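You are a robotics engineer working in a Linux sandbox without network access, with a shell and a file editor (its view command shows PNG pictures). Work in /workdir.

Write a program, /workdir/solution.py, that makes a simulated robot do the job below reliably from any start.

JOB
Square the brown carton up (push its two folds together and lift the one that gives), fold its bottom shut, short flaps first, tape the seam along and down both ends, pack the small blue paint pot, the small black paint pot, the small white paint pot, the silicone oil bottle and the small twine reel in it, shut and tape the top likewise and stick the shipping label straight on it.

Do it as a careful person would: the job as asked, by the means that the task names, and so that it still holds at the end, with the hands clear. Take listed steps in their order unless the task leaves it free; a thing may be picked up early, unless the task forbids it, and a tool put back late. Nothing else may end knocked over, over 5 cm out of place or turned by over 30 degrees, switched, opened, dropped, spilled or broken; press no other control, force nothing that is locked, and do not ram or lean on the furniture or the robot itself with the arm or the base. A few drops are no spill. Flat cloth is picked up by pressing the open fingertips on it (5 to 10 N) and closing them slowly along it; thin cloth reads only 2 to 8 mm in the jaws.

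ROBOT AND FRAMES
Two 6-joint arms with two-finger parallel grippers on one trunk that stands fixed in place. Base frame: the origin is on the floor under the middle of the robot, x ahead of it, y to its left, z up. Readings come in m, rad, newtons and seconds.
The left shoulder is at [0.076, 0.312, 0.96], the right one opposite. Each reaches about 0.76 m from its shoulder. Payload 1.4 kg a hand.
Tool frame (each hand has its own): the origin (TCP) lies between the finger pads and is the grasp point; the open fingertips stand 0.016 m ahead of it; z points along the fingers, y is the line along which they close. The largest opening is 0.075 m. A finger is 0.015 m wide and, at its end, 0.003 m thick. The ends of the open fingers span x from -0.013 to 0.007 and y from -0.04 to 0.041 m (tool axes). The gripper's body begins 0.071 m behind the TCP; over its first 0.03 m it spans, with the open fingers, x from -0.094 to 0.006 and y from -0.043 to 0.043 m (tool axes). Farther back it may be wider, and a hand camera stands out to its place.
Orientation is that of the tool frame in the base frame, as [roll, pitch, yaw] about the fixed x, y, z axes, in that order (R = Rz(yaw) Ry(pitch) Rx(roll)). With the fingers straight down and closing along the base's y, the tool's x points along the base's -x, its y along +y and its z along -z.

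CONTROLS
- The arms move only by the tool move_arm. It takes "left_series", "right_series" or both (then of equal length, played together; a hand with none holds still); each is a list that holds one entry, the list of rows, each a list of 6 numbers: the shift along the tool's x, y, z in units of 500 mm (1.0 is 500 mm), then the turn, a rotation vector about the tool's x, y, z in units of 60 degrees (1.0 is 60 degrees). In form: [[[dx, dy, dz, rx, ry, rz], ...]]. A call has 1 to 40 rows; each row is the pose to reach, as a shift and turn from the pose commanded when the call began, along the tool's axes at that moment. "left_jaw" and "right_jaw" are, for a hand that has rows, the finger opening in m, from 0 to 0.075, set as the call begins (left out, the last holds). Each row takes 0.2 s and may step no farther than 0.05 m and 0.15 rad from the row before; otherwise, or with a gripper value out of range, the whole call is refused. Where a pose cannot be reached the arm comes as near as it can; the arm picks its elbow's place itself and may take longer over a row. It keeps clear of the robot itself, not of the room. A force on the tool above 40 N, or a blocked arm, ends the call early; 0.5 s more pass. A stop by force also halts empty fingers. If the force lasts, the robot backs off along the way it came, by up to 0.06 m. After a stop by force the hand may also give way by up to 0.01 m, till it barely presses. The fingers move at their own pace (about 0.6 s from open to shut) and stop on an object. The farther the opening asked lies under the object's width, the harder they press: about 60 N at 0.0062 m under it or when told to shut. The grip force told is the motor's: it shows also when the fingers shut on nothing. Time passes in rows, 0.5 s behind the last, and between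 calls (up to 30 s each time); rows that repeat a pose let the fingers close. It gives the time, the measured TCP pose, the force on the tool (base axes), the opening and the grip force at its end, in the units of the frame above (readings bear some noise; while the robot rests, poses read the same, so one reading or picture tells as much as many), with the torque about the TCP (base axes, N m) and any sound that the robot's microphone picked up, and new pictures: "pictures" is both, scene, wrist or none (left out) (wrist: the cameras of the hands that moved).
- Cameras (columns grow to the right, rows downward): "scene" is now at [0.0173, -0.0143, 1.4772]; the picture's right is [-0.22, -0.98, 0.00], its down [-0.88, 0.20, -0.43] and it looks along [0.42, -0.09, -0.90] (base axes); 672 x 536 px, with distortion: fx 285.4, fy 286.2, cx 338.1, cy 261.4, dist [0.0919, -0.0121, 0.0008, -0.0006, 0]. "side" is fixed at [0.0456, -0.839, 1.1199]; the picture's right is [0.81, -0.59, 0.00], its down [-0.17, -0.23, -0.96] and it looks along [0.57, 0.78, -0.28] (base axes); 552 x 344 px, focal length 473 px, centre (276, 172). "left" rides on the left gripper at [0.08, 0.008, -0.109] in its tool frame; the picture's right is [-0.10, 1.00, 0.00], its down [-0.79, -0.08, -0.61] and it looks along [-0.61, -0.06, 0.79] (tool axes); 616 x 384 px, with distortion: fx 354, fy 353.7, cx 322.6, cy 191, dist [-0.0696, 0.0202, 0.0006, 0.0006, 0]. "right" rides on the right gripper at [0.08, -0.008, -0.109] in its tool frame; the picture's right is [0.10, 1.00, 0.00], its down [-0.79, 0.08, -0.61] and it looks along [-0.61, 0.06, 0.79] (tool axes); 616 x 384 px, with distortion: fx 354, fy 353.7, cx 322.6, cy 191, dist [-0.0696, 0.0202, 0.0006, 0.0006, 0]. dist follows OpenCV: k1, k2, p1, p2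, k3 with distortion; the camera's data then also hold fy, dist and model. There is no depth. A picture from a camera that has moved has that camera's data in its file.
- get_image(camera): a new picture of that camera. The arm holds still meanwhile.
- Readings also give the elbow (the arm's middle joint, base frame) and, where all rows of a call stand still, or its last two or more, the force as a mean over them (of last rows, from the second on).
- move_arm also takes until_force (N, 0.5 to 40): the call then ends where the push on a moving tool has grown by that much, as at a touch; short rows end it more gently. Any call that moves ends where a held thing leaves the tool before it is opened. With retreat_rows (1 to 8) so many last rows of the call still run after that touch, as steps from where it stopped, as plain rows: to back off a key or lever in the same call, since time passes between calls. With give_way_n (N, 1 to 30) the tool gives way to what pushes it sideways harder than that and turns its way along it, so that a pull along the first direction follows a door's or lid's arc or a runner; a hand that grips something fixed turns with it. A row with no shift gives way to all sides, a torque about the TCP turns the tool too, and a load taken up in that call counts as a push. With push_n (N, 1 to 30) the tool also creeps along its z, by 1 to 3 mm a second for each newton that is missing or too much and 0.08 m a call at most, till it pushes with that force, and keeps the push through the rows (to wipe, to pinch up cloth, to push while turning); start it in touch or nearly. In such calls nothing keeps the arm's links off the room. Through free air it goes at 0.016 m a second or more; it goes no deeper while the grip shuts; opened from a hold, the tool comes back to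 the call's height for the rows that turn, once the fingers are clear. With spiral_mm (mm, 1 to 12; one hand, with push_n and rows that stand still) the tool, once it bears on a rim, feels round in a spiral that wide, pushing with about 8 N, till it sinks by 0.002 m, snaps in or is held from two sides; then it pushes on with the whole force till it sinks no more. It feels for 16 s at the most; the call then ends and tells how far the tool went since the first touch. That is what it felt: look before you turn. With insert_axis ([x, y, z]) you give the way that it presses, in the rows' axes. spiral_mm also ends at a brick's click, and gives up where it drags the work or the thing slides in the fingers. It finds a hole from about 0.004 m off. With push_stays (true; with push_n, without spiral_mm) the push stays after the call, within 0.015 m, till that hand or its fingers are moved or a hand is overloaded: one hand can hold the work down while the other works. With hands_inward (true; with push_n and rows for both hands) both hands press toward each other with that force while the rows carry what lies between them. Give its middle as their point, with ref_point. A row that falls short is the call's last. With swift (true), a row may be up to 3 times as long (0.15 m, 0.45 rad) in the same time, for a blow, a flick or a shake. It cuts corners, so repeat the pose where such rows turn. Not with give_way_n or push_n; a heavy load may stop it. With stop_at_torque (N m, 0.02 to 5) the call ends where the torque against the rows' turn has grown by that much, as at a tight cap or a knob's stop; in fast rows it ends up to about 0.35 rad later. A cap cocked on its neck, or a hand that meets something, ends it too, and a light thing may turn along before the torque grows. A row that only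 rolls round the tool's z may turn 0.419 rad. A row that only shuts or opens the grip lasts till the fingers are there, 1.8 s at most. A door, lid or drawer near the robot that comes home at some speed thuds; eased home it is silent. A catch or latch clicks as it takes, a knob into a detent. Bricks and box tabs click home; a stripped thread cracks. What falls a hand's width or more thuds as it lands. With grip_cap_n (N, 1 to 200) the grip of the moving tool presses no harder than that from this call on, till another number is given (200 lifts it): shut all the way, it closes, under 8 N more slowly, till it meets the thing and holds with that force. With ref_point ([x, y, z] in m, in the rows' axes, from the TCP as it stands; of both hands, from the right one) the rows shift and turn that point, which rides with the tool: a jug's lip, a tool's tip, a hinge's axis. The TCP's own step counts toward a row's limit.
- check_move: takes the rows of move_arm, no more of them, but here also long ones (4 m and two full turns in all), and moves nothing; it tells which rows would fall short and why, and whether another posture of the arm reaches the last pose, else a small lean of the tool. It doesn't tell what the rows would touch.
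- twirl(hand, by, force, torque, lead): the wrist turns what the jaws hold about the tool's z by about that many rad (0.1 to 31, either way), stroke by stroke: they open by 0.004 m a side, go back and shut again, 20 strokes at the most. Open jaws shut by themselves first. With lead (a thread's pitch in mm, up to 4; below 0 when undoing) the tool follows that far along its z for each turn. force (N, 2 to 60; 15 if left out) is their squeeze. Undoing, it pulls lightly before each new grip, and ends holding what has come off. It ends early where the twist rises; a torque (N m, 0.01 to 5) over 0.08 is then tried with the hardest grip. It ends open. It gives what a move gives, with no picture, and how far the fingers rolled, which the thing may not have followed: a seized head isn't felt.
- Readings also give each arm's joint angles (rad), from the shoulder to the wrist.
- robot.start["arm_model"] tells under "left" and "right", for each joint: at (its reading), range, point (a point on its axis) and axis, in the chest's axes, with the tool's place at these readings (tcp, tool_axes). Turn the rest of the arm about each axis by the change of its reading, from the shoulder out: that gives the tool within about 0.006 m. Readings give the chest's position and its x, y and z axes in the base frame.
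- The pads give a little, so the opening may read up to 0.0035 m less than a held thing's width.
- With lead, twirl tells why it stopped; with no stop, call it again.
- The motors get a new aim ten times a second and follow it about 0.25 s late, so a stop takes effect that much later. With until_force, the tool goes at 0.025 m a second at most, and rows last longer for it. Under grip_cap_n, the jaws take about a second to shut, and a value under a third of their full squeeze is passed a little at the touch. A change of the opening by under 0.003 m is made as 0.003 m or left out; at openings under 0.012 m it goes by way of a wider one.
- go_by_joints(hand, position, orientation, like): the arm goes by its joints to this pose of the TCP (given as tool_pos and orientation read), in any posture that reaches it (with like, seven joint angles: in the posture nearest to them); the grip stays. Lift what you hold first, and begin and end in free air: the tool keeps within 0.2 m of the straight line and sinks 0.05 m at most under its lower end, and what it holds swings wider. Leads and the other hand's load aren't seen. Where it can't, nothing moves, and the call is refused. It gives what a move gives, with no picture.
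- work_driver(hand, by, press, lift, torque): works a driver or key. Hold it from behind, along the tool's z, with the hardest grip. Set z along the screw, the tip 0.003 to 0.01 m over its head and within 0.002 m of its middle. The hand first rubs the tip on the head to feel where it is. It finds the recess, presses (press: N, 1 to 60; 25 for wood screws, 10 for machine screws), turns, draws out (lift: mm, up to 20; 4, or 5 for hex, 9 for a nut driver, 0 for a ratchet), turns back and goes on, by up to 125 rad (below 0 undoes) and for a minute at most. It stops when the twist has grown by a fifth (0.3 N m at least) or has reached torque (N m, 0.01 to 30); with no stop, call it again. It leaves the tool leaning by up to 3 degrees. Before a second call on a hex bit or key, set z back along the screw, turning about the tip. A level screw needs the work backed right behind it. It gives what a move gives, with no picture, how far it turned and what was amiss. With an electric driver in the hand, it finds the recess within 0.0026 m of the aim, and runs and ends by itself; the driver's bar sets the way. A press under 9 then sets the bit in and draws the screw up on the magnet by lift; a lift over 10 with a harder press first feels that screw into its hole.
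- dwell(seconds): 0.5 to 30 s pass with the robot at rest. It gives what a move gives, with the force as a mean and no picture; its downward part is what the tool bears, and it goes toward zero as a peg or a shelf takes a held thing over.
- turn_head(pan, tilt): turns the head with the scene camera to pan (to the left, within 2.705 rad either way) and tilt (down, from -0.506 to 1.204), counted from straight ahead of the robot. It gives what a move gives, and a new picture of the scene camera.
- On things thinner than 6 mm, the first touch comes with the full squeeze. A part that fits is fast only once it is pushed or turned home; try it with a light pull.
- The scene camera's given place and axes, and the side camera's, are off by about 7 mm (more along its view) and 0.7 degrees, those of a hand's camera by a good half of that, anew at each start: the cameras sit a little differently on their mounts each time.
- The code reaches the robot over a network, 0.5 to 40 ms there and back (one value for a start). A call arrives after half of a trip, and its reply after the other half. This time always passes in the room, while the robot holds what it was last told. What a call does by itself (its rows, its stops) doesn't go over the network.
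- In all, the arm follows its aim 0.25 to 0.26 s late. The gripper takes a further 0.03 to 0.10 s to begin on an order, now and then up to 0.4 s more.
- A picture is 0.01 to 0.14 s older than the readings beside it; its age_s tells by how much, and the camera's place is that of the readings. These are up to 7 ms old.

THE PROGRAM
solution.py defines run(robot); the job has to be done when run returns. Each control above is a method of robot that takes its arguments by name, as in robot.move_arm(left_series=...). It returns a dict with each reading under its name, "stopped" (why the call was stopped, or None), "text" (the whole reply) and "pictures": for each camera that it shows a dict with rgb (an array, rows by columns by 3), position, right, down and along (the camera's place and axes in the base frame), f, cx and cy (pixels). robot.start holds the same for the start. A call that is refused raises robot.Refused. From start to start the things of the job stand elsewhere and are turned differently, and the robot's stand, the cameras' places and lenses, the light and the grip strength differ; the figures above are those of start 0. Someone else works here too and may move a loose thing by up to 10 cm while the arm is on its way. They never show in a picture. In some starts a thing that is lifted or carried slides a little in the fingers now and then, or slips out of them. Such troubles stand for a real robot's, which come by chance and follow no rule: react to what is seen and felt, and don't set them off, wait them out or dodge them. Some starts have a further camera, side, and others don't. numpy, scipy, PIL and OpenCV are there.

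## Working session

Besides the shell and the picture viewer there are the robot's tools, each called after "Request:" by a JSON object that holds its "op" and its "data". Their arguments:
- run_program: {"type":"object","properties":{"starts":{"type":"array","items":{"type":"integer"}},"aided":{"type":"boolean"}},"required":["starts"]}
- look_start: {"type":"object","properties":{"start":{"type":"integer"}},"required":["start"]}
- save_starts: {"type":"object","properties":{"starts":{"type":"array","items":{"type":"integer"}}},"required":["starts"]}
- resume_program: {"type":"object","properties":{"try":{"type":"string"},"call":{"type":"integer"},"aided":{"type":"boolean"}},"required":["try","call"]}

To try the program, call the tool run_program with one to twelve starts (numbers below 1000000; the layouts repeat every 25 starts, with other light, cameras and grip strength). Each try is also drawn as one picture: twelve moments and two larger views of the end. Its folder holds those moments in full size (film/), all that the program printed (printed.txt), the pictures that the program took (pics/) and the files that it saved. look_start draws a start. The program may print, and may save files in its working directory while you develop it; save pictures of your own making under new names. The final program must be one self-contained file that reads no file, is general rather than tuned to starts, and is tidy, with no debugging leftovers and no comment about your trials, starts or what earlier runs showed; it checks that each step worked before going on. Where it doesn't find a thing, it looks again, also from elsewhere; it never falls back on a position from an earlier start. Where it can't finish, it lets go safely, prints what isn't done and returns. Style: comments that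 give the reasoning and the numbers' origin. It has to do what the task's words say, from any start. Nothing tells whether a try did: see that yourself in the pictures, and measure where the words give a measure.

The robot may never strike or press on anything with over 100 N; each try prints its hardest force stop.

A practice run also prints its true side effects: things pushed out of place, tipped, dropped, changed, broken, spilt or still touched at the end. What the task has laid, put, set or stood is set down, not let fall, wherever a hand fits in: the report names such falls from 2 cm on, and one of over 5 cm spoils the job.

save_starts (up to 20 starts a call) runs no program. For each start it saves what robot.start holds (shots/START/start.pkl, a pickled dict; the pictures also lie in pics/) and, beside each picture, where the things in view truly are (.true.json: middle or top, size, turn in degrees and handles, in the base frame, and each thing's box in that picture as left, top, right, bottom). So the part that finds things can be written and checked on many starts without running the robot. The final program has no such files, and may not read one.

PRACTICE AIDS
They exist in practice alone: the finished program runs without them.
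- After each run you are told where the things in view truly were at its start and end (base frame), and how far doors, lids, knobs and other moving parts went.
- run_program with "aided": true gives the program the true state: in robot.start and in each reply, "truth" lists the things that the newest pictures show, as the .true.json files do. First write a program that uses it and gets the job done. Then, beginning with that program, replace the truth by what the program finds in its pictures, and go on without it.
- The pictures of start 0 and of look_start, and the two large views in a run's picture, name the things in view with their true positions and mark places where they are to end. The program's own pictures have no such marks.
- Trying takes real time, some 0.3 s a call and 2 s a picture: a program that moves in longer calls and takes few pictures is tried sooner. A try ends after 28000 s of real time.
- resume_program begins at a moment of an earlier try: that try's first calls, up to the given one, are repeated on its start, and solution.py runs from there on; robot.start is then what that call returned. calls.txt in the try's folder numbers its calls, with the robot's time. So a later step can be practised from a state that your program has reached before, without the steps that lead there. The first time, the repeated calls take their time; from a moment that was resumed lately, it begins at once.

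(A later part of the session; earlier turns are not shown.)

```bash
cd /workdir; cat src/dev.py; ls runs | tail -20; wc -l src/*.py
```

```text
import sys,os,glob,pickle,traceback,time as _time
np.set_printoptions(precision=3,suppress=True,linewidth=220)
class D: n=0; truth={}; new={}; job=None; t=0; k=0; reply={}; pic=0
_call=Rig.call
def call(self,control,**a):
    D.n+=1; r=_call(self,control,**a); D.t=r.get('time',D.t); D.reply=r
    if control in('get_image','turn_head'): D.new={t['name']:t for t in r.get('truth') or []}; D.truth.update(D.new)
    for k in r:
        if k.startswith(('left hand','right hand')): print('    SHORT',D.n,k,str(r[k])[:200])
    if r.get('heard') and not set(str(r['heard']).replace(',',' ').split())<= {'rip'} and VERBOSE: print('    heard',D.n,r['heard'])
    return r
Rig.call=call
def overlay(p,parts,out=200,zoom=1.5):
    uv=p.project(np.concatenate([a for a,_ in parts])).clip(-200,900); u,v=(uv.min(0)+uv.max(0))/2; k=out/max(np.ptp(uv,axis=0).max()*zoom,50)
    A=np.array([[k,0,out/2-k*u],[0,k,out/2-k*v]]); rgb=p.rgb[:,:,::-1].copy(); rgb[p.hidden]=rgb[p.hidden]//2+np.uint8([60,0,0]); im=cv2.warpAffine(rgb,A,(out,out),flags=cv2.INTER_CUBIC)
    for P,c in parts: cv2.polylines(im,[cv2.convexHull(((p.project(P)*k+A[:,2]).clip(-4000,4000)*16).astype(np.int32))],1,(0,255,0) if c else (255,0,255),1,16,4)
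    return im
def keep(p,parts,tag):
    D.k+=1; im=overlay(p,parts,260); cv2.putText(im,f'{D.n} {tag}',(2,12),0,0.4,(0,255,255)); cv2.imwrite(f'o{D.n:04d}_{D.k:03d}.jpg',im)
def flaps():
    return ' '.join(f"{n.split()[2][0]}{n.split()[3][0]}={v['now']:.0f}" for n,v in sorted(D.new.items(),key=lambda x:x[0].split()[::-1]) if 'now' in v and abs(v['now'])>1 and n.split()[2:]not in(['back','wall'],['right','wall']))
def check(what,seen,p,model):
    M=seen.pose; e=''; t=D.new
    try:
        if 'carton' in what:
            c=D.job.carton
            if c is None: v=t['brown carton']; e=((M[:2,3]-v['centre'][:2])*1000).round(),round(wrapped(yaw_of(M)-v['yaw']-90,180))
            else:
                P={n.split()[2]:np.array(v['pivot']) for n,v in t.items() if n.endswith('flap')}; a,b=('left','right') if 'left' in P and 'right' in P else ('front','back'); e=((M[:3,3]-(P[a]+P[b])/2)[:2]*1000).round()
        elif 'gun' in what: v=t['red tape gun']; e=((M[:3,3]-v['handles'][0])*1000).round(),round(wrapped(yaw_of(M)-v['yaw'],180))
        elif 'label' in what: v=t['shipping label']; e=((M[:3,3]-v['centre'])*1000).round(),round(wrapped(yaw_of(M)-v['yaw']-90,180))
        else: v=[x for n,x in t.items() if what in n][0]; e=((app(M,UP*0.03)[:2]-v['centre'][:2])*1000).round(),v['tilt'],*(['lying',round(np.degrees(np.arctan2(M[1,2],M[0,2]))),v['yaw']] if M[2,2]<0.5 else [])
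    except (KeyError,IndexError): pass
    print(f'   {D.n} {"see" if seen.clear else "SURE" if seen.sure else "UNSURE"} {what}',M[:2,3],round(yaw_of(M)),*([seen.shape.round()] if len(seen.shape) else []),f'{seen.share:.2f} {seen.score:.2f} {seen.doubt[:2].max()*1000:.1f}','e',*(e if isinstance(e,tuple) else [e]),flaps() if 'carton' in what else '')
    keep(p,model(M,*seen.shape),what)
    if not seen.clear or KEEP: p.layers={}; pickle.dump((p.__dict__,what,M,seen.shape,t),open(f'see{D.n:04d}_{D.k:03d}.pkl','wb'))
def check_held(x,share,pics,G,G0):
    v=D.truth.get('red tape gun'); print(f'   {D.n} held',(x[:3]*1000).round(),np.degrees(x[3:]).round(1),round(share,2),'roller moved',((app(G,ROLLER)-app(G0,ROLLER))*1000).round(),v and ('e',((G[:3,3]-v['handles'][0])*1000).round(),((app(G,[0.093,0.019,0])-v['centre'])*1000).round()))
    for p in pics: keep(p,gun(G),'held')
def trace(tag,C,look=True):
    if not VERBOSE: return
    j=D.job; s=''
    for a in j.rig.arms:
        if apart(a.pose,PARKED[a.name])>0.1: s+=f' {a.name[0]} {(app(inv(C)@a.pose,TIP)*1000).round()} o{a.opening*1000:.0f} F{np.round(D.reply.get(a.name+"_ft_force",ZERO))}'
    if look and VERBOSE>1:
        try: j.rig.call('get_image',camera='side')
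        except Trouble: j.rig.call('get_image',camera='scene')
        s+=' '+flaps(); v=D.new.get('brown carton')
        if v and not('pack' in D.name or 'label' in D.name): s+=f" c{np.round(v['centre'],3)} t{v.get('tilt')}" 
    for n,v in D.new.items():
        if VERBOSE>1 and look and ('label' in n and 'label' in D.name or D.name[9:] in n and 'pack' in D.name): s+=f" {n[-3:]} {(app(inv(C),v['centre'])*1000).round()} t{v.get('tilt')} y{round(wrapped(v.get('yaw',0)-yaw_of(C),180))}"
    print(f'    {D.n} {tag}{s}')
def pack_(o):
    if isinstance(o,Item): return ('Item',ITEMS.index(o))
    if isinstance(o,(Rig,Eye,Arm)): return ('skip',)
    if isinstance(o,dict): return ('dict',[(pack_(k),pack_(v)) for k,v in o.items()])
    if isinstance(o,list): return ('list',[pack_(v) for v in o])
    if type(o).__name__ in('Standing','Load'): return ('obj',type(o).__name__,pack_(o.__dict__))
    return ('v',o)
def unpack_(o):
    if o[0]=='Item': return ITEMS[o[1]]
    if o[0]=='dict': return {unpack_(k):unpack_(v) for k,v in o[1] if v[0]!='skip'}
    if o[0]=='list': return [unpack_(v) for v in o[1]]
    if o[0]=='obj': x=object.__new__(globals()[o[1]]); x.__dict__.update(unpack_(o[2])); return x
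    return o[1]
def parts_(j): return [j,j.left,j.right,j.eye]
def save_ck(j):
    pickle.dump(dict(t=D.t,n=D.n,i=D.i,name=D.name,tool=list(j.right.reading[:3,3])+list(j.left.reading[:3,3]),state=[pack_(o.__dict__) for o in parts_(j)]),open(f'ck{D.n:04d}.pkl','wb'))
_place=Job.place_carton
def place_carton(self,*a):
    if getattr(D,'name',0): save_ck(self); print('   ck',D.n)
    return _place(self,*a)
Job.place_carton=place_carton
def run(robot):
    sys.stdout=open('out.txt','w',buffering=1); t=robot.start['time']; first=0; t0=_time.time()
    if t>0:
        for f in sorted(glob.glob('/workdir/runs/*/ck*.pkl'))[::-1]:
            c=pickle.load(open(f,'rb'))
            if abs(c['t']-t)<0.3 and np.allclose(c['tool'],robot.start['right_tool_pos']+robot.start['left_tool_pos'],atol=0.0005): break
        else:
            if not BASE: print('NO CHECKPOINT'); return
            f=glob.glob('/workdir/runs/'+BASE)[0]; c=pickle.load(open(f,'rb')); c['loose']=1
        start=robot.start
        robot.start=dict(robot.start,pictures=pickle.load(open('/workdir/shots/0/start.pkl','rb'))['pictures'])
    j=D.job=Job(robot)
    if t>0:
        for o,s in zip(parts_(j),c['state']): o.__dict__.update(unpack_(s))
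        names=[n for n,_ in j.steps()]; first=names.index(c['name']) if c['name'] in names else c['i']; D.n=c['n']; D.t=t; print('resumed',f)
        if 'loose' in c:
            j.eye.head=None
            for a in j.rig.arms: a.read(start); j.rig.order_anew(a,a.reading)
    for i,(name,step) in enumerate(j.steps()):
        if i<first: continue
        print(f'== {D.n} t{D.t:.0f} ({_time.time()-t0:.0f}s) {name}')
        D.i,D.name=i,name
        if i: save_ck(j)
        if STOP and name in STOP: break
        try:
            if not j.attempt(name,step): print('GAVE UP'); break
        except Exception: print(traceback.format_exc()); break
    else: print(f'== {D.n} t{D.t:.0f} ({_time.time()-t0:.0f}s) DONE')
_send=Rig.send
def send(self,rows,jaw,options):
    r=_send(self,rows,jaw,options)
    for a,Q in rows.items():
        T=Posture(a.side,Q[-1]).tools[0]; d=apart(T,a.reading); e=Q[-1]-angles_for(a.side,a.reading)[0]
        if d>0.1 or r and 'blocked' in r: print(f'    DEV {D.n} {a.name} {d*1000:.0f}mm {np.degrees(np.linalg.norm(turn_between(T,a.reading))):.0f}deg',e.round(2),len(Q),'STOP' if r else '')
    return r
Rig.send=send
def trace_gun(tag):
    if VERBOSE<2: return
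    j=D.job; j.rig.call('get_image',camera='scene'); v=D.new.get('red tape gun')
    if not v: j.rig.call('get_image',camera='right'); v=D.new.get('red tape gun')
    if v and tag in('hanging','swung','touched','down'):
        d=j.right.pose[:3,:3].T@(np.array(v['centre'])-v['handles'][0]); print('   gun',D.n,tag,v['handles'][0],v['centre'],'r',round(np.degrees(np.arctan2(d[0],d[2]))),'tcp',j.right.pose[:3,3],'o',round(j.right.opening*1000,1),'N',j.right.squeeze)
    elif v:
        G=inv(j.right.pose@inv(j.grip)); a,b=app(G,v['handles'][0]),app(G,v['centre']); print('   gun',D.n,tag,(a*1000).round(),(b*1000).round(),'droop',round(np.degrees(np.arctan2(a[2]-b[2],0.093)),1),'o',round(j.right.opening*1000,1),'N',j.right.squeeze,'t',round(D.t))
def true_cant(tag):
    if not CANTS: return
    j=D.job; j.rig.call('get_image',camera='scene'); v=D.new.get('red tape gun')
    if not v: j.rig.call('get_image',camera='right'); v=D.new.get('red tape gun')
    if v:
        d=j.carton.pose[:3,:3].T@(np.array(v['centre'])-v['handles'][0]); print('   cant',D.n,tag,round(np.degrees(np.arctan2(-d[0],-d[2])),1),(d*1000).round(),'read',round(np.degrees(np.arcsin(-(j.carton.pose[:3,:3].T@(j.right.pose@inv(j.grip))[:3,0])[0])),1),np.round(j.right.angles,2))

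if LIE:
    def lie_steps(self):
        def lay(item,by,arm):
            arm=getattr(self,arm); self.park(); self.locate_item(item); foot=self.items[item]; places=self.free_places()
            def holding(place,slant,side): return place @ touching(UP * item.height / 2, Ry(slant) @ axes([1, 0, 0], side * UP), PAD)
            way=(55,1); boxes=self.clutter(item)
            h=arm.choose(range(0,360,15),lambda h:[moved(holding(frame(foot[:3,3],Rz(h)),*way),UP*z) for z in (0,0.05)],boxes,ITEM_JAW)[0]
            goal,m=arm.choose([f@frame(R=Rz(by))@item.lying for f in places],lambda g:[moved(holding(g,*way),UP*z) for z in (0,0.05)],boxes,ITEM_JAW,cost=lambda g:self.carrying_cost(foot,g)); print('lay',h,goal[:3,3],m)
            self.take_item(arm,item,lambda f:holding(frame(f[:3,3],Rz(h)),*way)); self.set_down(arm,holding(goal,*way)); self.park()
        def topple(item,by):
            arm=self.left; self.park(); self.locate_item(item); foot=self.items[item][:3,3]; d=Rz(by)[:,0]
            R=aim(arm.heading(foot),15); P=lambda s,z=0:touching(foot+d*s+UP*(item.height-0.008+z),R)
            arm.travel(P(-0.04,0.04),self.clutter(),0); arm.lead([P(-0.04,0.01),P(-0.04),P(-0.02),P(0),P(0.02),P(0.03)],4); arm.go(P(0.03,0.06)); self.park()
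        def stand(item):
            self.park(); self.locate_item(item)
            for k in range(3):
                if item.stands(self.items[item]): break
                self.stand_item(item); self.locate_item(item)
            self.take_item(self.left,item,lambda foot:self.grasp(self.left,item,foot)[0]); self.set_down(self.left,self.taken_at); self.park(); self.locate_item(item)
        rng=np.random.default_rng(int(abs(self.rig.robot.start['right_tool_pos'][1])*1e5+self.rig.robot.start['pictures']['scene']['f']*1000))
        def fake():
            self.carton=Standing(on_table(0.455,min(-0.225,*(p[1,3]-0.19 for p in self.items.values()))),UPRIGHT,90.); self.take_stock=self.park
        def top(item):
            foot=self.items[item][:3,3]; B=self.clutter(item)
            def ok(by):
                d=Rz(by)[:,0]; P=np.array([foot+d*s+UP*0.03 for s in (-0.04,0.04,0.07)])
                return min(distance(P,B).min(),P[2,0]-self.edge-0.02,0.045)+rng.uniform(0,0.01)
            topple(item,max(range(0,360,30),key=ok))
        def stand2(item):
            if self.misses: self.examine(item)
            stand(item)
        r=[('find the things',self.survey),('fake',fake)]
        for k in rng.permutation(5)[:LIE]: r+=[(f'topple {k}',lambda k=k:top(ITEMS[k])),(f'stand {k}',lambda k=k:stand2(ITEMS[k]))]
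        return r
    Job.steps=lie_steps
143_start173
143_start174
143_start175
143_start176
143_start177
143_start178
143_start179
143_start180
143_start181
143_start182
144_start172
144_start173
144_start183
144_start184
144_start185
144_start186
144_start187
144_start188
144_start189
144_start190
   159 src/dev.py
   575 src/p1_arm.py
   255 src/p2_picture.py
   348 src/p3_things.py
   471 src/p4_bench.py
  1242 src/p5_job.py
  3050 total
```

```bash
cd /workdir; ls runs/144_start184 | head -50; head -c 7000 runs/144_start184/out.txt
```

```text
calls.txt
film
film.png
o0004_001.jpg
o0037_002.jpg
o0037_003.jpg
o0038_004.jpg
o0040_005.jpg
o0042_006.jpg
o0046_007.jpg
o0079_008.jpg
o0079_009.jpg
o0080_010.jpg
o0082_011.jpg
o0084_012.jpg
o0088_013.jpg
o0121_014.jpg
o0121_015.jpg
o0122_016.jpg
o0124_017.jpg
o0126_018.jpg
o0130_019.jpg
o0163_020.jpg
o0163_021.jpg
o0164_022.jpg
o0166_023.jpg
o0168_024.jpg
o0172_025.jpg
o0205_026.jpg
o0205_027.jpg
o0206_028.jpg
o0208_029.jpg
o0210_030.jpg
o0214_031.jpg
o0247_032.jpg
o0247_033.jpg
o0248_034.jpg
o0250_035.jpg
o0252_036.jpg
out.txt
pics
printed.txt
see0037_003.pkl
see0038_004.pkl
see0040_005.pkl
see0042_006.pkl
see0079_009.pkl
see0080_010.pkl
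see0082_011.pkl
see0084_012.pkl
== 0 t0 (0s) find the things
   4 see flat carton [ 0.5   -0.258] -8 0.98 0.90 0.6 e [ 10. -10.] -1 
  calibration 0.84 [-0. -4.  1.] [-1.2 -0.2  0.5  0.1 -1.2 -2.4  0.1 -0.9  0.4 -1.8 -0.9  1.2]
   37 see tape gun [ 0.423 -0.621] 8 0.99 0.87 1.1 e  
   37 UNSURE label [ 0.61 -0.02] -4 0.52 0.42 1.2 e [6. 6. 0.] 0 
   38 UNSURE label [ 0.61  -0.018] -2 0.52 0.42 1.1 e [6. 8. 0.] 2 
   40 UNSURE label [ 0.611 -0.02 ] -5 0.52 0.43 1.3 e [7. 6. 0.] -1 
   42 UNSURE label [ 0.609 -0.022] -3 0.54 0.46 1.0 e [5. 4. 0.] 1 
Could not find the things: the label is not to be seen.
FAILED 42 ['survey:1542', 'find:1352', 'look_round:1343']
   46 see flat carton [ 0.494 -0.243] -7 0.96 0.92 0.5 e [4. 5.] 0 
  calibration 0.87 [-2. -3.  0.] [-1.7  0.4 -0.1  0.4 -1.6 -2.3  0.6 -0.6 -0.4 -1.4 -0.7  0.9]
   79 see tape gun [ 0.427 -0.618] 8 0.99 0.86 1.0 e  
   79 UNSURE label [ 0.608 -0.013] -2 0.53 0.41 1.1 e [ 4. 13.  0.] 2 
   80 UNSURE label [ 0.608 -0.016] -2 0.55 0.42 1.2 e [ 4. 10.  0.] 2 
   82 UNSURE label [ 0.611 -0.016] -2 0.49 0.43 1.3 e [ 7. 10.  0.] 2 
   84 UNSURE label [ 0.607 -0.016] -2 0.52 0.44 1.0 e [ 3. 10.  0.] 2 
Could not find the things: the label is not to be seen.
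FAILED 84 ['survey:1542', 'find:1352', 'look_round:1343']
   88 see flat carton [ 0.495 -0.239] -6 0.97 0.92 0.6 e [5. 9.] 1 
  calibration 0.86 [-1. -3.  1.] [-1.1  0.3 -0.3  0.7 -1.1 -3.   0.1 -0.8 -0.  -1.5 -0.7  1.2]
   121 see tape gun [ 0.423 -0.621] 8 0.99 0.86 1.1 e  
   121 UNSURE label [ 0.609 -0.022] -5 0.49 0.42 1.3 e [5. 4. 0.] -1 
   122 UNSURE label [ 0.609 -0.022] -3 0.51 0.43 1.2 e [5. 4. 0.] 1 
   124 UNSURE label [ 0.612 -0.019] -5 0.52 0.43 1.3 e [8. 7. 0.] -1 
   126 UNSURE label [ 0.608 -0.023] -4 0.53 0.45 1.1 e [4. 3. 0.] 0 
Could not find the things: the label is not to be seen.
FAILED 126 ['survey:1542', 'find:1352', 'look_round:1343']
   130 see flat carton [ 0.494 -0.243] -7 0.96 0.92 0.6 e [4. 5.] 0 
  calibration 0.87 [-1. -4.  2.] [-1.2  0.8 -1.1  0.9 -1.4 -2.4 -0.  -0.2 -0.6 -1.3 -0.9  0.9]
   163 see tape gun [ 0.424 -0.622] 8 0.99 0.86 1.1 e  
   163 UNSURE label [ 0.609 -0.022] -1 0.50 0.43 1.2 e [5. 4. 0.] 3 
   164 UNSURE label [ 0.61  -0.022] -2 0.51 0.43 1.1 e [6. 4. 0.] 2 
   166 UNSURE label [ 0.613 -0.018] -4 0.53 0.42 1.2 e [9. 8. 0.] 0 
   168 UNSURE label [ 0.608 -0.021] -2 0.53 0.44 1.0 e [4. 5. 0.] 2 
Could not find the things: the label is not to be seen.
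FAILED 168 ['survey:1542', 'find:1352', 'look_round:1343']
   172 see flat carton [ 0.495 -0.244] -7 0.96 0.91 0.6 e [5. 4.] 0 
  calibration 0.86 [-3. -2. -0.] [-1.5  0.5 -0.5  1.  -1.5 -2.8  0.8 -0.7 -0.2 -1.4 -0.8  1.2]
   205 see tape gun [ 0.426 -0.617] 9 0.98 0.86 1.0 e  
   205 UNSURE label [ 0.608 -0.014] 1 0.48 0.42 1.2 e [ 4. 12.  0.] 5 
   206 UNSURE label [ 0.607 -0.013] 0 0.49 0.43 1.2 e [ 3. 13.  0.] 4 
   208 UNSURE label [ 0.608 -0.013] 1 0.50 0.43 1.3 e [ 4. 13.  0.] 5 
   210 UNSURE label [ 0.608 -0.016] -3 0.54 0.45 1.0 e [ 4. 10.  0.] 1 
Could not find the things: the label is not to be seen.
FAILED 210 ['survey:1542', 'find:1352', 'look_round:1343']
   214 see flat carton [ 0.494 -0.237] -7 0.96 0.92 0.6 e [ 4. 11.] 0 
  calibration 0.87 [-4. -3.  1.] [-1.4  0.2 -0.1  0.6 -1.2 -3.   0.7 -0.6 -0.3 -1.4 -0.7  1.3]
   247 see tape gun [ 0.425 -0.618] 8 0.99 0.86 1.1 e  
   247 UNSURE label [ 0.609 -0.016] -2 0.52 0.42 1.1 e [ 5. 10.  0.] 2 
   248 UNSURE label [ 0.609 -0.017] -3 0.51 0.43 1.2 e [5. 9. 0.] 1 
   250 UNSURE label [ 0.61  -0.015] -4 0.53 0.42 1.2 e [ 6. 11.  0.] 0 
   252 UNSURE label [ 0.609 -0.015] -2 0.52 0.44 1.0 e [ 5. 11.  0.] 2 
Could not find the things: the label is not to be seen.
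FAILED 252 ['survey:1542', 'find:1352', 'look_round:1343']
GAVE UP
```

```bash
cd /workdir; cat src/p2_picture.py; cat src/p3_things.py
```

```text
from p1_arm import *  #dev

# ---------------------------------------------------------------------------------------------
# Pictures
#
# A thing is modelled as a list of parts, each the corners of a convex solid and a colour; later
# parts cover earlier ones. A part whose colour is None may look anyhow; with 'thing' it only has to
# stand out from the bench and the mat. A thing is found by sliding its drawing over the picture, and
# measured by fitting the drawing's outlines to the colour edges.
# ---------------------------------------------------------------------------------------------

# Colours are told by (log red/green, log green/blue, log brightness), less the bench's values in
# the same camera. That takes out the camera's colour cast and the light; shade only changes the last.
CARD_TINT = np.array([0.09, 0.115])


def ramp(value, none, full):
    return ((value - none) / (full - none)).clip(0, 1).astype(np.float32)


def card_share(rg, gb, light):
    brown = (rg * CARD_TINT[0] + gb * CARD_TINT[1]) / (CARD_TINT @ CARD_TINT)
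    aside = (rg * CARD_TINT[1] - gb * CARD_TINT[0]) / (CARD_TINT @ CARD_TINT)
    return ramp(brown, 0.19, 0.81) * ramp(np.abs(aside) / (0.25 + 0.2 * np.abs(brown)), 2, 1)


def band(value, low, high, soft):
    return ramp(value, low - soft, low) * ramp(value, high + soft, high)


def thing_share(rg, gb, light):
    """All but the bench and the mat. Black that mirrors the bench has its tint, but is darker than any shade."""
    bare = np.maximum(COLOURS['bench'](rg, gb, light) * ramp(light, -1.3, -0.9), COLOURS['mat'](rg, gb, light))
    # The mixed pixels along the mat's border are no thing.
    return cv2.morphologyEx(1 - bare, cv2.MORPH_OPEN, cv2.getStructuringElement(cv2.MORPH_ELLIPSE, (5, 5)))


# Typical tones: red (0.9, 0), tape (0.3, 0.55), yellow (0.1, 1.1), blue (-0.4, -0.9) or under glare
# (-0.15, -0.45), white and black (-0.1, -0.2), the mat (-0.22, -0.3). Each ramp lies halfway to the
# colours next to it.
COLOURS = {
    'card': card_share,
    'bench': lambda rg, gb, light: band(rg, -0.025, 0.05, 0.03) * band(gb, -0.04, 0.07, 0.04),
    'buff': lambda rg, gb, light: band(rg, -0.03, 0.15, 0.15) * band(gb, 0.03, 0.2, 0.2),
    'red': lambda rg, gb, light: ramp(rg, 0.3, 0.65) * ramp(gb, 0.45, 0.2),
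    'tape': lambda rg, gb, light: band(rg, 0.18, 0.45, 0.12) * ramp(gb, 0.17, 0.4),
    'yellow': lambda rg, gb, light: ramp(rg, 0.45, 0.3) * ramp(gb, 0.2, 0.7),
    'blue': lambda rg, gb, light: np.maximum(ramp(gb, -0.4, -0.68), ramp(gb - rg, -0.18, -0.28) * ramp(gb, -0.3, -0.4)),
    'mat': lambda rg, gb, light: (band(rg, -0.36, -0.17, 0.07) * band(gb, -0.45, -0.2, 0.12)
                                  * ramp(light, -0.05, -0.3)),
    'white': lambda rg, gb, light: (band(rg, -0.14, -0.03, 0.07) * ramp(gb, -0.05, -0.13)
                                    * ramp(light, -0.55, 0.0)),
    'black': lambda rg, gb, light: (band(rg, -0.17, 0.0, 0.08) * band(gb, -0.35, -0.08, 0.15)
                                    * ramp(light, -0.6, -1.1)),
    'thing': thing_share,
}


class Picture:
    """A picture without distortion, with its camera's pose and what is hidden in it."""

    def __init__(self, shot):
        self.focal = np.array([shot['f'], shot.get('fy', shot['f'])])
        self.centre = np.array([shot['cx'], shot['cy']])
        self.told = self.pose = frame(shot['position'], axes(shot['along'], shot['right']))
        rgb = np.asarray(shot['rgb'], np.uint8)
        self.shape = rows, columns = rgb.shape[:2]
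        lens = np.r_[np.c_[np.diag(self.focal), self.centre], [UP]]
        u, v = cv2.initUndistortRectifyMap(lens, np.array(shot.get('dist', [0] * 5), float), None, lens,
                                           (columns, rows), cv2.CV_32FC1)
        rgb = cv2.remap(rgb, u, v, cv2.INTER_CUBIC, borderMode=cv2.BORDER_REPLICATE)
        self.rgb = rgb  #dev
        self.hidden = (u < 2) | (v < 2) | (u > columns - 3) | (v > rows - 3)
        self.hidden[[0, -1]] = self.hidden[:, [0, -1]] = True
        logs = np.log(cv2.GaussianBlur(rgb.astype(np.float32), (0, 0), 0.6) + 4)
        self.tones = np.dstack([logs[..., :2] - logs[..., 1:], logs.mean(2)])
        self.bench, self.layers = ZERO, {}

    def layer(self, colour):
        """For each pixel how much of it has this colour, from 0 to 1."""
        if colour not in self.layers:
            self.layers[colour] = COLOURS[colour](*np.moveaxis(self.tones - self.bench, 2, 0))
        return self.layers[colour]

    def project(self, points, pose=None):
        seen = app(inv(self.pose if pose is None else pose), points)
        return self.centre + self.focal * seen[..., :2] / seen[..., 2:].clip(0.01)

    def scale(self, parts):
        """Pixels to the metre at the parts."""
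        middle = np.concatenate([points for points, _ in parts]).mean(0)
        return self.focal[0] / np.linalg.norm(middle - self.pose[:3, 3])

    @staticmethod
    def at(image, pixels):
        """The image's values at these (column, row) places, interpolated."""
        return map_coordinates(image, [pixels[..., 1], pixels[..., 0]], float, order=1, mode='nearest')

    def draw(self, solids):
        """For each pixel the number of the last solid that covers it, counted from 1."""
        canvas = np.zeros(self.shape, np.uint8)
        for number, points in enumerate(solids, 1):
            hull = cv2.convexHull((self.project(points).clip(-4000, 4000) * 16).astype(np.int32))
            cv2.fillConvexPoly(canvas, hull, number, shift=4)
        return canvas

    def masks(self, parts):
        """For each colour the pixels in which the parts show it, and the pixels that tell nothing."""
        outlined = any(colour == 'thing' for _, colour in parts)
        if outlined:
            # Such a thing may lie any way round, so its nearer parts are drawn last.
            parts = sorted(parts, key=lambda part: -np.linalg.norm(part[0].mean(0) - self.pose[:3, 3]))
        canvas = self.draw([points for points, _ in parts])
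        colours = ['background'] + [colour for _, colour in parts]
        masks = {colour: np.array([c == colour for c in colours])[canvas] for colour in colours[1:]}
        unknown = masks.pop('thing' if outlined else None, np.zeros(self.shape, bool))
        if outlined:
            masks['thing'] = canvas > 0
        return masks, unknown

    def without(self, solids):
        """The same picture with these solids hidden too."""
        other = copy.copy(self)
        other.hidden = self.hidden | (self.draw(solids) > 0)
        return other

    def tones_at(self, points):
        """The tones at those of the points that are in view and well lit."""
        pixels = self.project(points)
        pixels = pixels[self.at(self.hidden, pixels) == 0].round().astype(int)
        tones = self.tones[pixels[:, 1], pixels[:, 0]]
        return tones[tones[:, 2] > 4.3]

    def best_shift(self, parts, shifts):
        """Of these shifts of the parts, the one that covers most of their colours, and its score.

        A rim round the parts counts against them where their colours go on beyond the outline.
        """
        masks, unknown = self.masks(parts)
        masks = {colour: mask.astype(np.uint8) for colour, mask in masks.items() if mask.any()}
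        if not masks:
            return shifts[0], 0.0
        rims = {colour: (cv2.dilate(mask, np.ones((11, 11))) - mask) * ~unknown for colour, mask in masks.items()}
        x, y, width, height = cv2.boundingRect(sum(masks.values()) + sum(rims.values()))
        middle = np.concatenate([points for points, _ in parts]).mean(0)
        places = self.project(middle + shifts) - self.project(middle) + [x + width // 2, y + height // 2]
        scores = np.zeros(len(shifts))
        for colour, mask in masks.items():
            kernel = (mask / mask.sum() - 0.7 * rims[colour] / (rims[colour].sum() + 1))[y:y + height, x:x + width]
            seen = np.where(self.hidden, np.float32(0.25), self.layer(colour))
            scores += self.at(cv2.filter2D(seen, -1, kernel, borderType=cv2.BORDER_CONSTANT), places)
        return shifts[scores.argmax()], scores.max() / len(masks)

    def edges(self, parts, reach):
        """Pairs points on the parts' outlines with the colour edges within reach (m) of them.

        Returns the points as weights on the parts' corners, the outline's normals, the edges'
        pixels, and how many points were in view.
        """
        corners = np.concatenate([points for points, _ in parts])
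        pixels, (masks, unknown) = self.project(corners), self.masks(parts)
        reach = int(np.clip(reach * self.scale(parts), 3, 50))
        width = max(2, reach // 4)
        offsets = np.arange(-reach - width, reach + width + 1)
        found, in_view, first = [(np.zeros((0, len(corners))), np.zeros((0, 2)), np.zeros((0, 2)))], 0, 0
        drawn = {colour: cv2.GaussianBlur(mask.astype(np.float32), (0, 0), 1) for colour, mask in masks.items()}
        for points, colour in parts:
            hull = cv2.convexHull(pixels[first:first + len(points)].astype(np.float32), returnPoints=False)
            begin, end = first + hull[:, 0], first + np.roll(hull[:, 0], -1)
            first += len(points)
            if colour is None:
                continue
            # One point to about 6 mm of outline.
            counts = np.ceil(np.linalg.norm(corners[end] - corners[begin], axis=1) / 0.006).astype(int)
            along = np.concatenate([(np.arange(n) + 0.5) / n for n in counts])[:, None]
            begin, end = np.repeat(begin, counts), np.repeat(end, counts)
            weights = np.eye(len(corners))[begin] * (1 - along) + np.eye(len(corners))[end] * along
            spots, normals = self.project(weights @ corners), (pixels[end] - pixels[begin])[:, ::-1] * [1, -1]
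            normals /= np.linalg.norm(normals, axis=1, keepdims=True) + 1e-9
            inside, on, outside = (self.at(drawn[colour], spots + k * normals) for k in (-2, 0, 2))
            hidden = self.hidden if colour == 'thing' else self.hidden | unknown
            free = (inside - outside > 0.6) & (on < 0.85) & (self.at(hidden, spots + 3 * normals) == 0)
            free &= self.at(hidden, spots - 2 * normals) == 0
            if not free.any():
                continue
            weights, spots, normals = weights[free], spots[free], normals[free]
            in_view += len(spots)
            lines = spots[:, None] + normals[:, None] * offsets[:, None]
            step = np.array([[1.0] * width + [0.0] + [-1.0] * width]) / width
            drop = cv2.filter2D(self.at(self.layer(colour), lines), -1, step)
            drop *= cv2.filter2D(self.at(self.hidden, lines), -1, np.ones_like(step)) < 0.5
            # Of two edges the nearer one is preferred; a parabola gives the place between pixels.
            drop = (drop * (1 - 0.3 * (offsets / reach) ** 2))[:, width:-width]
            peak = drop.argmax(1).clip(1, 2 * reach - 1)
            before, top, after = (drop[np.arange(len(peak)), peak + k] for k in (-1, 0, 1))
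            good = (top > 0.4) & (np.minimum(before, after) > 0) & (np.maximum(before, after) <= top)
            shift = peak - reach + 0.5 * (before - after) / np.minimum(before - 2 * top + after, -1e-6)
            found.append((weights[good], normals[good], (spots + normals * shift[:, None])[good]))
        return [np.concatenate(column) for column in zip(*found)] + [in_view]


def fit(pictures, model, spread, reaches, cameras=None):
    """Fits model(x), a list of parts, to the pictures, with x held near 0 by its spread.

    With cameras(x) the pictures' poses are fitted too. Returns x, its standard deviations, and
    the share of the visible outline that has an edge within 2 pixels or 2 mm.
    """
    spread = np.asarray(spread, float)
    x = np.zeros(len(spread))

    def poses(x):
        return cameras(x) if cameras else [picture.pose for picture in pictures]

    def errors(x):
        corners = np.concatenate([points for points, _ in model(x)])
        return np.concatenate([((picture.project(weights @ corners, pose) - pixels) * normals).sum(1)
                               for picture, pose, (weights, normals, pixels, _)
                               in zip(pictures, poses(x), edges)])

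    for reach in reaches:
        edges = [picture.edges(model(x), reach) for picture in pictures]
        # Errors beyond a fifth of the reach count less and less.
        tolerance = np.concatenate([np.full(len(found[0]), np.clip(reach * picture.scale(model(x)) / 5, 0.8, 10))
                                    for picture, found in zip(pictures, edges)])
        for _ in range(3):
            error = errors(x)
            slopes = np.array([(errors(x + d) - error) * 1e3 for d in np.diag(spread * 1e-3)]).T
            weighted = slopes.T * 0.25 / tolerance ** 2 / (1 + (error / tolerance) ** 2) ** 2
            doubt = np.linalg.inv(weighted @ slopes + np.eye(len(x)))
            x = x - spread * (doubt @ (weighted @ error + x / spread))
        for picture, pose in zip(pictures, poses(x)):
            picture.pose = pose
    near = max(2, 0.002 * min(picture.scale(model(x)) for picture in pictures))
    in_view = sum(found[3] for found in edges)
    return x, spread * np.sqrt(np.diag(doubt)), (np.abs(errors(x)) < near).sum() / max(in_view, 8)


def bench_tones(pictures, on_card=None):
    """The bench's tones in one camera's pictures.

    They lie a known step from the carton's, which are read at the points on_card. Without such
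    points they are the commonest tones that have that brown beside them.
    """
    places = np.mgrid[0.38:0.7:0.006, -0.7:0.4:0.006].reshape(2, -1).T
    tones = np.concatenate([picture.tones_at(np.c_[places, np.full(len(places), TABLE)]) for picture in pictures])
    if on_card is None:
        bins = np.arange(-0.15, 0.6, 0.005)
        count = cv2.GaussianBlur(np.histogram2d(tones[:, 0], tones[:, 1], [bins, bins])[0], (0, 0), 2.5)
        i, j = (CARD_TINT / 0.005).round().astype(int)
        both = count[:-i, :-j] + np.minimum(count[i:, j:], 2 * count[:-i, :-j])
        tint = bins[list(np.unravel_index(both.argmax(), both.shape))] + 0.0025
    else:
        tint = np.median(np.concatenate([picture.tones_at(on_card) for picture in pictures]), axis=0)[:2] - CARD_TINT
    near = np.linalg.norm(tones[:, :2] - tint, axis=1) < 0.04
    return np.median(tones[near], axis=0) if near.any() else ZERO
from p2_picture import *  #dev

# ---------------------------------------------------------------------------------------------
# The things of the job, by their measured sizes
# ---------------------------------------------------------------------------------------------

RING = np.c_[np.cos(np.arange(16) * np.pi / 8), np.sin(np.arange(16) * np.pi / 8), np.zeros(16)]


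def drum(radius, low, high, middle=ZERO):
    return np.r_[RING * radius + UP * low, RING * radius + UP * high] + middle


def cuboid(xs, ys, zs):
    return np.array(list(itertools.product(xs, ys, zs)))
< truncated lines 271-321 >
...R_RADIUS = np.array([0.13, 0.027, 0]), np.array([0.234, -0.032, 0]), 0.012
GUN_BALLS = np.array([(-0.04, 0, 0, 0.025), (0, 0, 0, 0.025), (0.04, 0, 0, 0.025), (*ROLL, 0.058),
                      (0.17, 0, 0, 0.035), (0.225, -0.025, 0, 0.032)])
GUN_PARTS = [(cuboid((-0.06, 0.07), (-0.011, 0.011), (-0.0135, 0.0135)), 'red'),
             (np.r_[drum(0.012, -0.026, 0.026, ROLLER), drum(0.012, -0.026, 0.026, [0.18, 0, 0])], None),
             (drum(0.053, -0.0245, 0.0245, ROLL), 'tape')]
GUN_PLATE = np.c_[[0.057, 0.057, 0.156, 0.235, 0.226, 0.155], [-0.015, 0.04, 0.041, -0.025, -0.04, -0.025],
                  np.full(6, -0.028)]
OVER = frame(R=Rx(180))
# After a fall it may also lie on its other side, or stand on its handle's end and its roll or its roller.
GUN_ATTITUDES = np.array([frame(), OVER, frame(UP * 0.005, Ry(-20) @ Rx(-90)), frame(UP * -0.011, Ry(-6) @ Rx(90))])
HEAD_PLACE = np.array([0, 0, 1.48])


def gun(M):
    """On its proper side it shows the roll's hub; on the other one a steel plate covers half of that."""
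    side = np.sign(app(inv(M), HEAD_PLACE)[2])
    plate = GUN_PLATE if side < 0 else np.tile(ROLLER, (len(GUN_PLATE), 1))
    return rigid([*GUN_PARTS, (drum(0.0355, 0.023 * side, 0.024 * side, ROLL), 'red'), (plate, None)])(M)


# The label lies on its feeder. Their frame is in the label's middle, x away from its free end.
LABEL_HEIGHT, LABEL = 0.075, cuboid((-0.057, 0.057), (-0.038, 0.038), (0, 0.0001))
FEEDER = cuboid((-0.028, 0.084), (-0.06, 0.06), (-LABEL_HEIGHT, -0.001))
label = rigid([(LABEL, 'white')])
feeder = rigid([(FEEDER, 'black'), (LABEL, 'white')])


class Item:
    """A thing to be packed, with its frame under its foot.

    It is taken by its top, with the TCP at the height grip; held is its width there. Standing, it is
    known by the parts of its top. Lying, it may hide those, so its whole outline counts.
    """

    def __init__(self, name, height, width, grip, held, parts, outline=()):
        self.name, self.height, self.width, self.grip, self.held = name, height, width, grip, held
        self.model, self.outlined = rigid(parts), rigid(outline or parts)
        self.bare = rigid([(points, 'thing') for points, _ in outline] or parts)
        self.lying = frame([height / 2, 0, width / 2], Rz(180) @ Ry(90))  # with its foot toward x, its own x down

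    @staticmethod
    def stands(pose):
        return pose[2, 2] > 0.5

    def under(self, pose):
        """The point under its middle on which it rests."""
        return app(pose, ZERO if self.stands(pose) else [self.width / 2, 0, self.height / 2])


def paint_pot(colour):
    # The paper label on the lower half may face any way.
    body = np.r_[drum(0.019, 0, 0.001), drum(0.0215, 0.003, 0.038), drum(0.016, 0.045, 0.046)]
    lid = drum(0.0187, 0.047, 0.0595)
    return Item(f'{colour} paint pot', 0.06, 0.044, 0.06, 0.037,
                [(drum(0.022, 0, 0.032), None), (drum(0.0215, 0.032, 0.038), colour), (lid, colour)],
                [(body, 'thing'), (lid, colour)])


def oil_bottle():
    body, cap = drum(0.016, 0, 0.04), drum(0.0092, 0.062, 0.074)
    shoulder = np.r_[drum(0.0155, 0.04, 0.05), drum(0.008, 0.05, 0.06)]
    return Item('oil bottle', 0.074, 0.032, 0.049, 0.031, [(body, None), (shoulder, 'yellow'), (cap, 'white')],
                [(body, 'thing'), (shoulder, 'yellow'), (cap, 'thing')])


MAT = 0.006
# The reel's flanges have the bench's colour, so it has no outline of its own; but its two ends are alike.
ITEMS = [paint_pot('blue'), paint_pot('black'), paint_pot('white'), oil_bottle(),
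         Item('twine reel', 0.052, 0.044, 0.048, 0.043,
              [(drum(0.0195, 0.003, 0.05), 'red'), (drum(0.022, 0.05, 0.052), 'buff')])]


# ---------------------------------------------------------------------------------------------
# Looking
# ---------------------------------------------------------------------------------------------

class Sighting:
    """Where a thing was seen, its further measures, and how far to trust that."""

    def __init__(self, pictures, model, pose, shape, doubt, share, score):
        self.pictures, self.model, self.pose, self.shape = pictures, model, pose, shape
        self.doubt, self.share, self.score, self.merit = doubt, share, score, score + 0.5 * share

    @property
    def sure(self):
        """Most of the outline is there, the colours fill it, and its place is known to 4 mm."""
        return bool(self.share > 0.55 and self.score > 0.35 and self.doubt[:2].max() < 0.004)

    @property
    def clear(self):
        """No second look is needed. A model with free measures can be bent to fit a wrong place."""
        return self.sure and (self.share > 0.75 or not len(self.shape))


def measure(pictures, model, guess, shape=(), slack=()):
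    """Fits model(pose, *shape) near a guess: the pose shifts and turns on the bench."""
    def placed(x):
        return frame(guess[:3, 3] + [x[0], x[1], 0], Rz(x[2]) @ guess[:3, :3])

    def parts(x):
        return model(placed(x), *(shape + x[3:]))

    x, doubt, share = fit(pictures, parts, [0.01, 0.01, 8, *slack], (0.016, 0.01, 0.006, 0.004))
    score = max(picture.best_shift(parts(x), ZERO[None])[1] for picture in pictures)
    return Sighting(pictures, model, placed(x), shape + x[3:], doubt, share, score)


def likeliest(*sightings):
    return max(sightings, key=lambda seen: seen.merit)


def search(picture, model, middle, reach, turns=(0,), shape=(), slack=()):
    """The best sighting within reach (along x, y) of a pose, at about one of these turns from it."""
    # A thing looks much the same within 8 cm, so one drawing serves a tile of twice that.
    tiles = [np.linspace(-r, r, 2 * int(np.ceil(r / 0.08)) + 1) for r in reach]
    shifts = np.array(list(itertools.product(*[np.arange(0, 2 * (t[1] - t[0]), 0.003) - (t[1] - t[0])
                                               for t in tiles], [0])))
    found = []
    for x, y, by in itertools.product(tiles[0][1::2], tiles[1][1::2], turns):
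        seed = frame(middle[:3, 3] + [x, y, 0], Rz(by) @ middle[:3, :3])
        shift, score = picture.best_shift(model(seed, *shape), shifts)
        found.append((score, moved(seed, shift)))
    found.sort(key=lambda pair: -pair[0])

    def refined(pose):
        # The fit draws a long thing round by 4 degrees at the most, so the turns in between are tried first.
        step, near = np.ptp(turns) / max(len(turns) - 1, 1), cuboid(*[np.arange(-0.03, 0.031, 0.003)] * 2, [0])
        seeds = [frame(pose[:3, 3], Rz(by) @ pose[:3, :3]) for by in np.unique(np.linspace(-0.6, 0.6, 7) * step)]
        fits = [picture.best_shift(model(seed, *shape), near) for seed in seeds]
        k = np.argmax([score for _, score in fits])
        return measure([picture], model, moved(seeds[k], fits[k][0]), shape, slack)

    return likeliest(*[refined(pose) for _, pose in found[:3]])


def bench_edge(picture):
    """The x at which the bench begins; its edge runs along y."""
    xs, ys = np.arange(0.14, 0.5, 0.003), np.arange(-0.72, 0.3, 0.01)
    pixels = picture.project(cuboid(xs, ys, [TABLE]))
    seen = (picture.at(picture.hidden, pixels) == 0).reshape(len(xs), -1)
    wood = picture.at(picture.layer('bench'), pixels).reshape(len(xs), -1)
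    rise = (wood[4:] - wood[:-4]) * seen[4:] * seen[:-4]
    return xs[2 + np.convolve(rise.sum(1), np.ones(3), 'same').argmax()]


def ground(picture, x, y):
    """A level frame on the mat or the bench at x, y, and the share of a disc there that shows it."""
    pixels = picture.project(np.r_[RING[::2] * 0.015, RING * 0.03] + [x, y, TABLE + MAT / 2])
    seen = picture.at(picture.hidden, pixels) == 0
    mat, bench = ((picture.at(picture.layer(colour), pixels) * seen).mean() for colour in ('mat', 'bench'))
    return frame([x, y, TABLE + MAT * (mat > bench)]), max(mat, bench)


def despite_glare(item, seen):
    """Glare on a lid takes away its colour, but not the item's outline."""
    if seen.share > 0.65 or seen.score < 0.35:
        return seen
    return likeliest(seen, measure(seen.pictures, item.bare, seen.pose))


def search_item(picture, item, near):
    """Finds an item by its colours, whether it stands or lies."""
    reach = [0.28 * np.linalg.norm(near - picture.pose[:3, 3])] * 2  # 0.24 m for the head
    return likeliest(despite_glare(item, search(picture, item.model, frame(near), reach)),
                     search(picture, item.outlined, frame(near), reach),
                     search(picture, item.outlined, frame(near) @ item.lying, reach, range(0, 360, 30)))


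def attitude_of(pictures, item, foot):
    """Whether an item stands or which way it lies, by its bare outline from two sides.

    From one side alone, a lying pot that points at the camera looks much like a standing one.
    """
    def fitted(attitude):
        first, second = (search(each, item.bare, foot @ attitude, (0.02, 0.02)) for each in pictures)
        # Two cameras agree within 8 mm. One of the many ways to lie fits a little better by chance.
        astray = max(np.linalg.norm(item.under(first.pose) - item.under(second.pose)) - 0.008, 0)
        return first.merit + second.merit - 10 * astray + 0.1 * item.stands(attitude), second

    fits = [fitted(attitude) for attitude in [frame()] + [frame(R=Rz(by)) @ item.lying for by in range(0, 360, 20)]]
    print('   attitude', round(fits[0][0], 2), round(max(m for m, _ in fits[1:]), 2), np.round([m for m, _ in fits[1:]], 1))  #dev
    return max(fits, key=lambda pair: pair[0])[1]


# Pan and tilt from which the head sees the whole bench, and two others to look again from.
HEAD, OTHER_HEADS = (-0.35, 1.0), ((0.15, 0.95), (-0.8, 1.0))
BALL = np.r_[RING, RING[:, [2, 0, 1]], RING[:, [1, 2, 0]]]


class Eye:
    """The cameras. Its pictures come with corrected poses and with the arms marked as hidden."""

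    def __init__(self, rig):
        self.rig, self.head, self.bench = rig, None, {}
        self.errors = {name: np.zeros(6) for name in ('scene', 'left', 'right')}
        self.mounts = {arm.name: inv(arm.reading) @ Picture(rig.robot.start['pictures'][arm.name]).told
                       for arm in rig.arms}

    def hand_cameras(self, arm, angles):
        return arm.posture(angles).tools @ self.mounts[arm.name] @ twist(self.errors[arm.name])

    def take(self, camera):
        picture = Picture(self.rig.call('get_image', camera=camera)['pictures'][camera])
        picture.pose = picture.told @ twist(self.errors[camera])
        for arm in self.rig.arms:
            if arm.name == camera:
                picture.pose = self.hand_cameras(arm, arm.angles)[0]
                # The hand is dark, so the dark pixels near its drawing are taken for it too.
                hand = [finger_points(arm.opening, 1), finger_points(arm.opening, -1),
                        HAND_BODY[HAND_BODY[:, 2] > -0.09]]
                drawn = picture.draw([app(arm.pose, part) for part in hand])
                dark = (cv2.dilate(drawn, np.ones((31, 31))) > 0) & (picture.tones[..., 2] < 4.45)
                picture.hidden |= cv2.dilate(drawn | dark, np.ones((7, 7))) > 0
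        for arm in self.rig.arms:
            if arm.name != camera:
                balls = arm.balls(loaded=False)
                balls = balls[app(inv(picture.pose), balls[:, :3])[:, 2] > balls[:, 3] + 0.02]
                picture = picture.without([ball[:3] + (ball[3] + 0.005) * BALL for ball in balls])
        picture.bench = self.bench[camera] if camera in self.bench else bench_tones([picture])
        return picture

    def scene(self, head=HEAD):
        if head != self.head:
            self.rig.call('turn_head', pan=head[0], tilt=head[1])
            self.head = head
        return self.take('scene')

    def viewpoints(self, arm, points, boxes, count=7):
        """Postures, as unlike as can be, from which the hand's camera sees most of the points."""
        # The ranges keep the hand over the bench and the joints off their stops.
        Q = np.random.default_rng(0).uniform([-1.3, -0.4, 0.6, -1.4, 0.3, -1.9],
                                             [1.5, 1.2, 2.6, 1.4, 2.8, 1.9], (200000, 6))
        cameras = self.hand_cameras(arm, Q)
        seen = (points - cameras[:, None, :3, 3]) @ cameras[:, :3, :3]
        u, v = np.moveaxis(seen[..., :2] / seen[..., 2:].clip(0.01), 2, 0)
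        # The shut fingers fill a wedge at the bottom of the picture.
        share = ((abs(u) < 0.8) & (v > -0.48) & (v < np.minimum(0.35, abs(u) - 0.1))).mean(1)
        # From 33 degrees up, the camera looks over the things that stand beside the points.
        away = np.linalg.norm(seen.mean(1), axis=1)
        good = (share > 0.8) & (away < 0.58) & (cameras[:, 2, 3] - TABLE > 0.55 * away)
        Q = Q[good][arm.room(Q[good], boxes) > 0.04]
        self.candidates = len(Q)  #dev
        if len(Q) < count:
            raise Trouble(f'the {arm.name} camera cannot be brought over the carton')
        chosen = [Q[np.linalg.norm(Q - Q.mean(0), axis=1).argmax()]]
        while len(chosen) < count:
            chosen.append(Q[cdist(Q, chosen).min(1).argmax()])
        return sorted(chosen, key=lambda q: q[0])

    def calibrate(self, flat, scenes, views):
        """Finds the joints' and cameras' errors from pictures of the flat carton, whose size is known.

        views holds (arm, angles, picture). Returns where the carton lies.
        """
        names = list(self.errors)
        for name in names:
            own = scenes if name == 'scene' else [picture for arm, _, picture in views if arm.name == name]
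            self.bench[name] = bench_tones(own, app(flat, np.r_[RING * 0.03, RING * 0.06] + [0, -HALF_WIDTH, 0]))
            for picture in own:
                picture.bench, picture.layers = self.bench[name], {}

        def cameras(x):
            self.errors = dict(zip(names, x[3:21].reshape(3, 6)))
            self.rig.left.zero, self.rig.right.zero = x[21:].reshape(2, 6)
            return ([picture.told @ twist(self.errors['scene']) for picture in scenes]
                    + [self.hand_cameras(arm, angles)[0] for arm, angles, _ in views])

        def placed(x):
            return flat @ frame([x[0], x[1], 0], Rz(x[2]))

        # The cameras' errors are as the robot's description gives them; its 2 to 6 degrees at the
        # hand are shared among the joints, most at the wrist.
        spread = np.r_[0.02, 0.02, 2, 0.007, 0.007, 0.012, [0.012] * 3, 2 * ([0.003] * 3 + [0.006] * 3),
                       2 * [0.02, 0.02, 0.02, 0.035, 0.045, 0.05]]
        x, _, share = fit(scenes + [picture for _, _, picture in views], lambda x: flat_carton(placed(x)),
                          spread, (0.06, 0.04, 0.025, 0.015, 0.008, 0.004), cameras)
        print('  calibration', round(share, 2), (x[3:6] * 1000).round(), np.degrees(x[21:]).round(1))  #dev
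        if share < 0.6:
            self.bench = {}
            cameras(0 * x)
            raise Trouble('the pictures of the flat carton do not agree')
        return placed(x)
```

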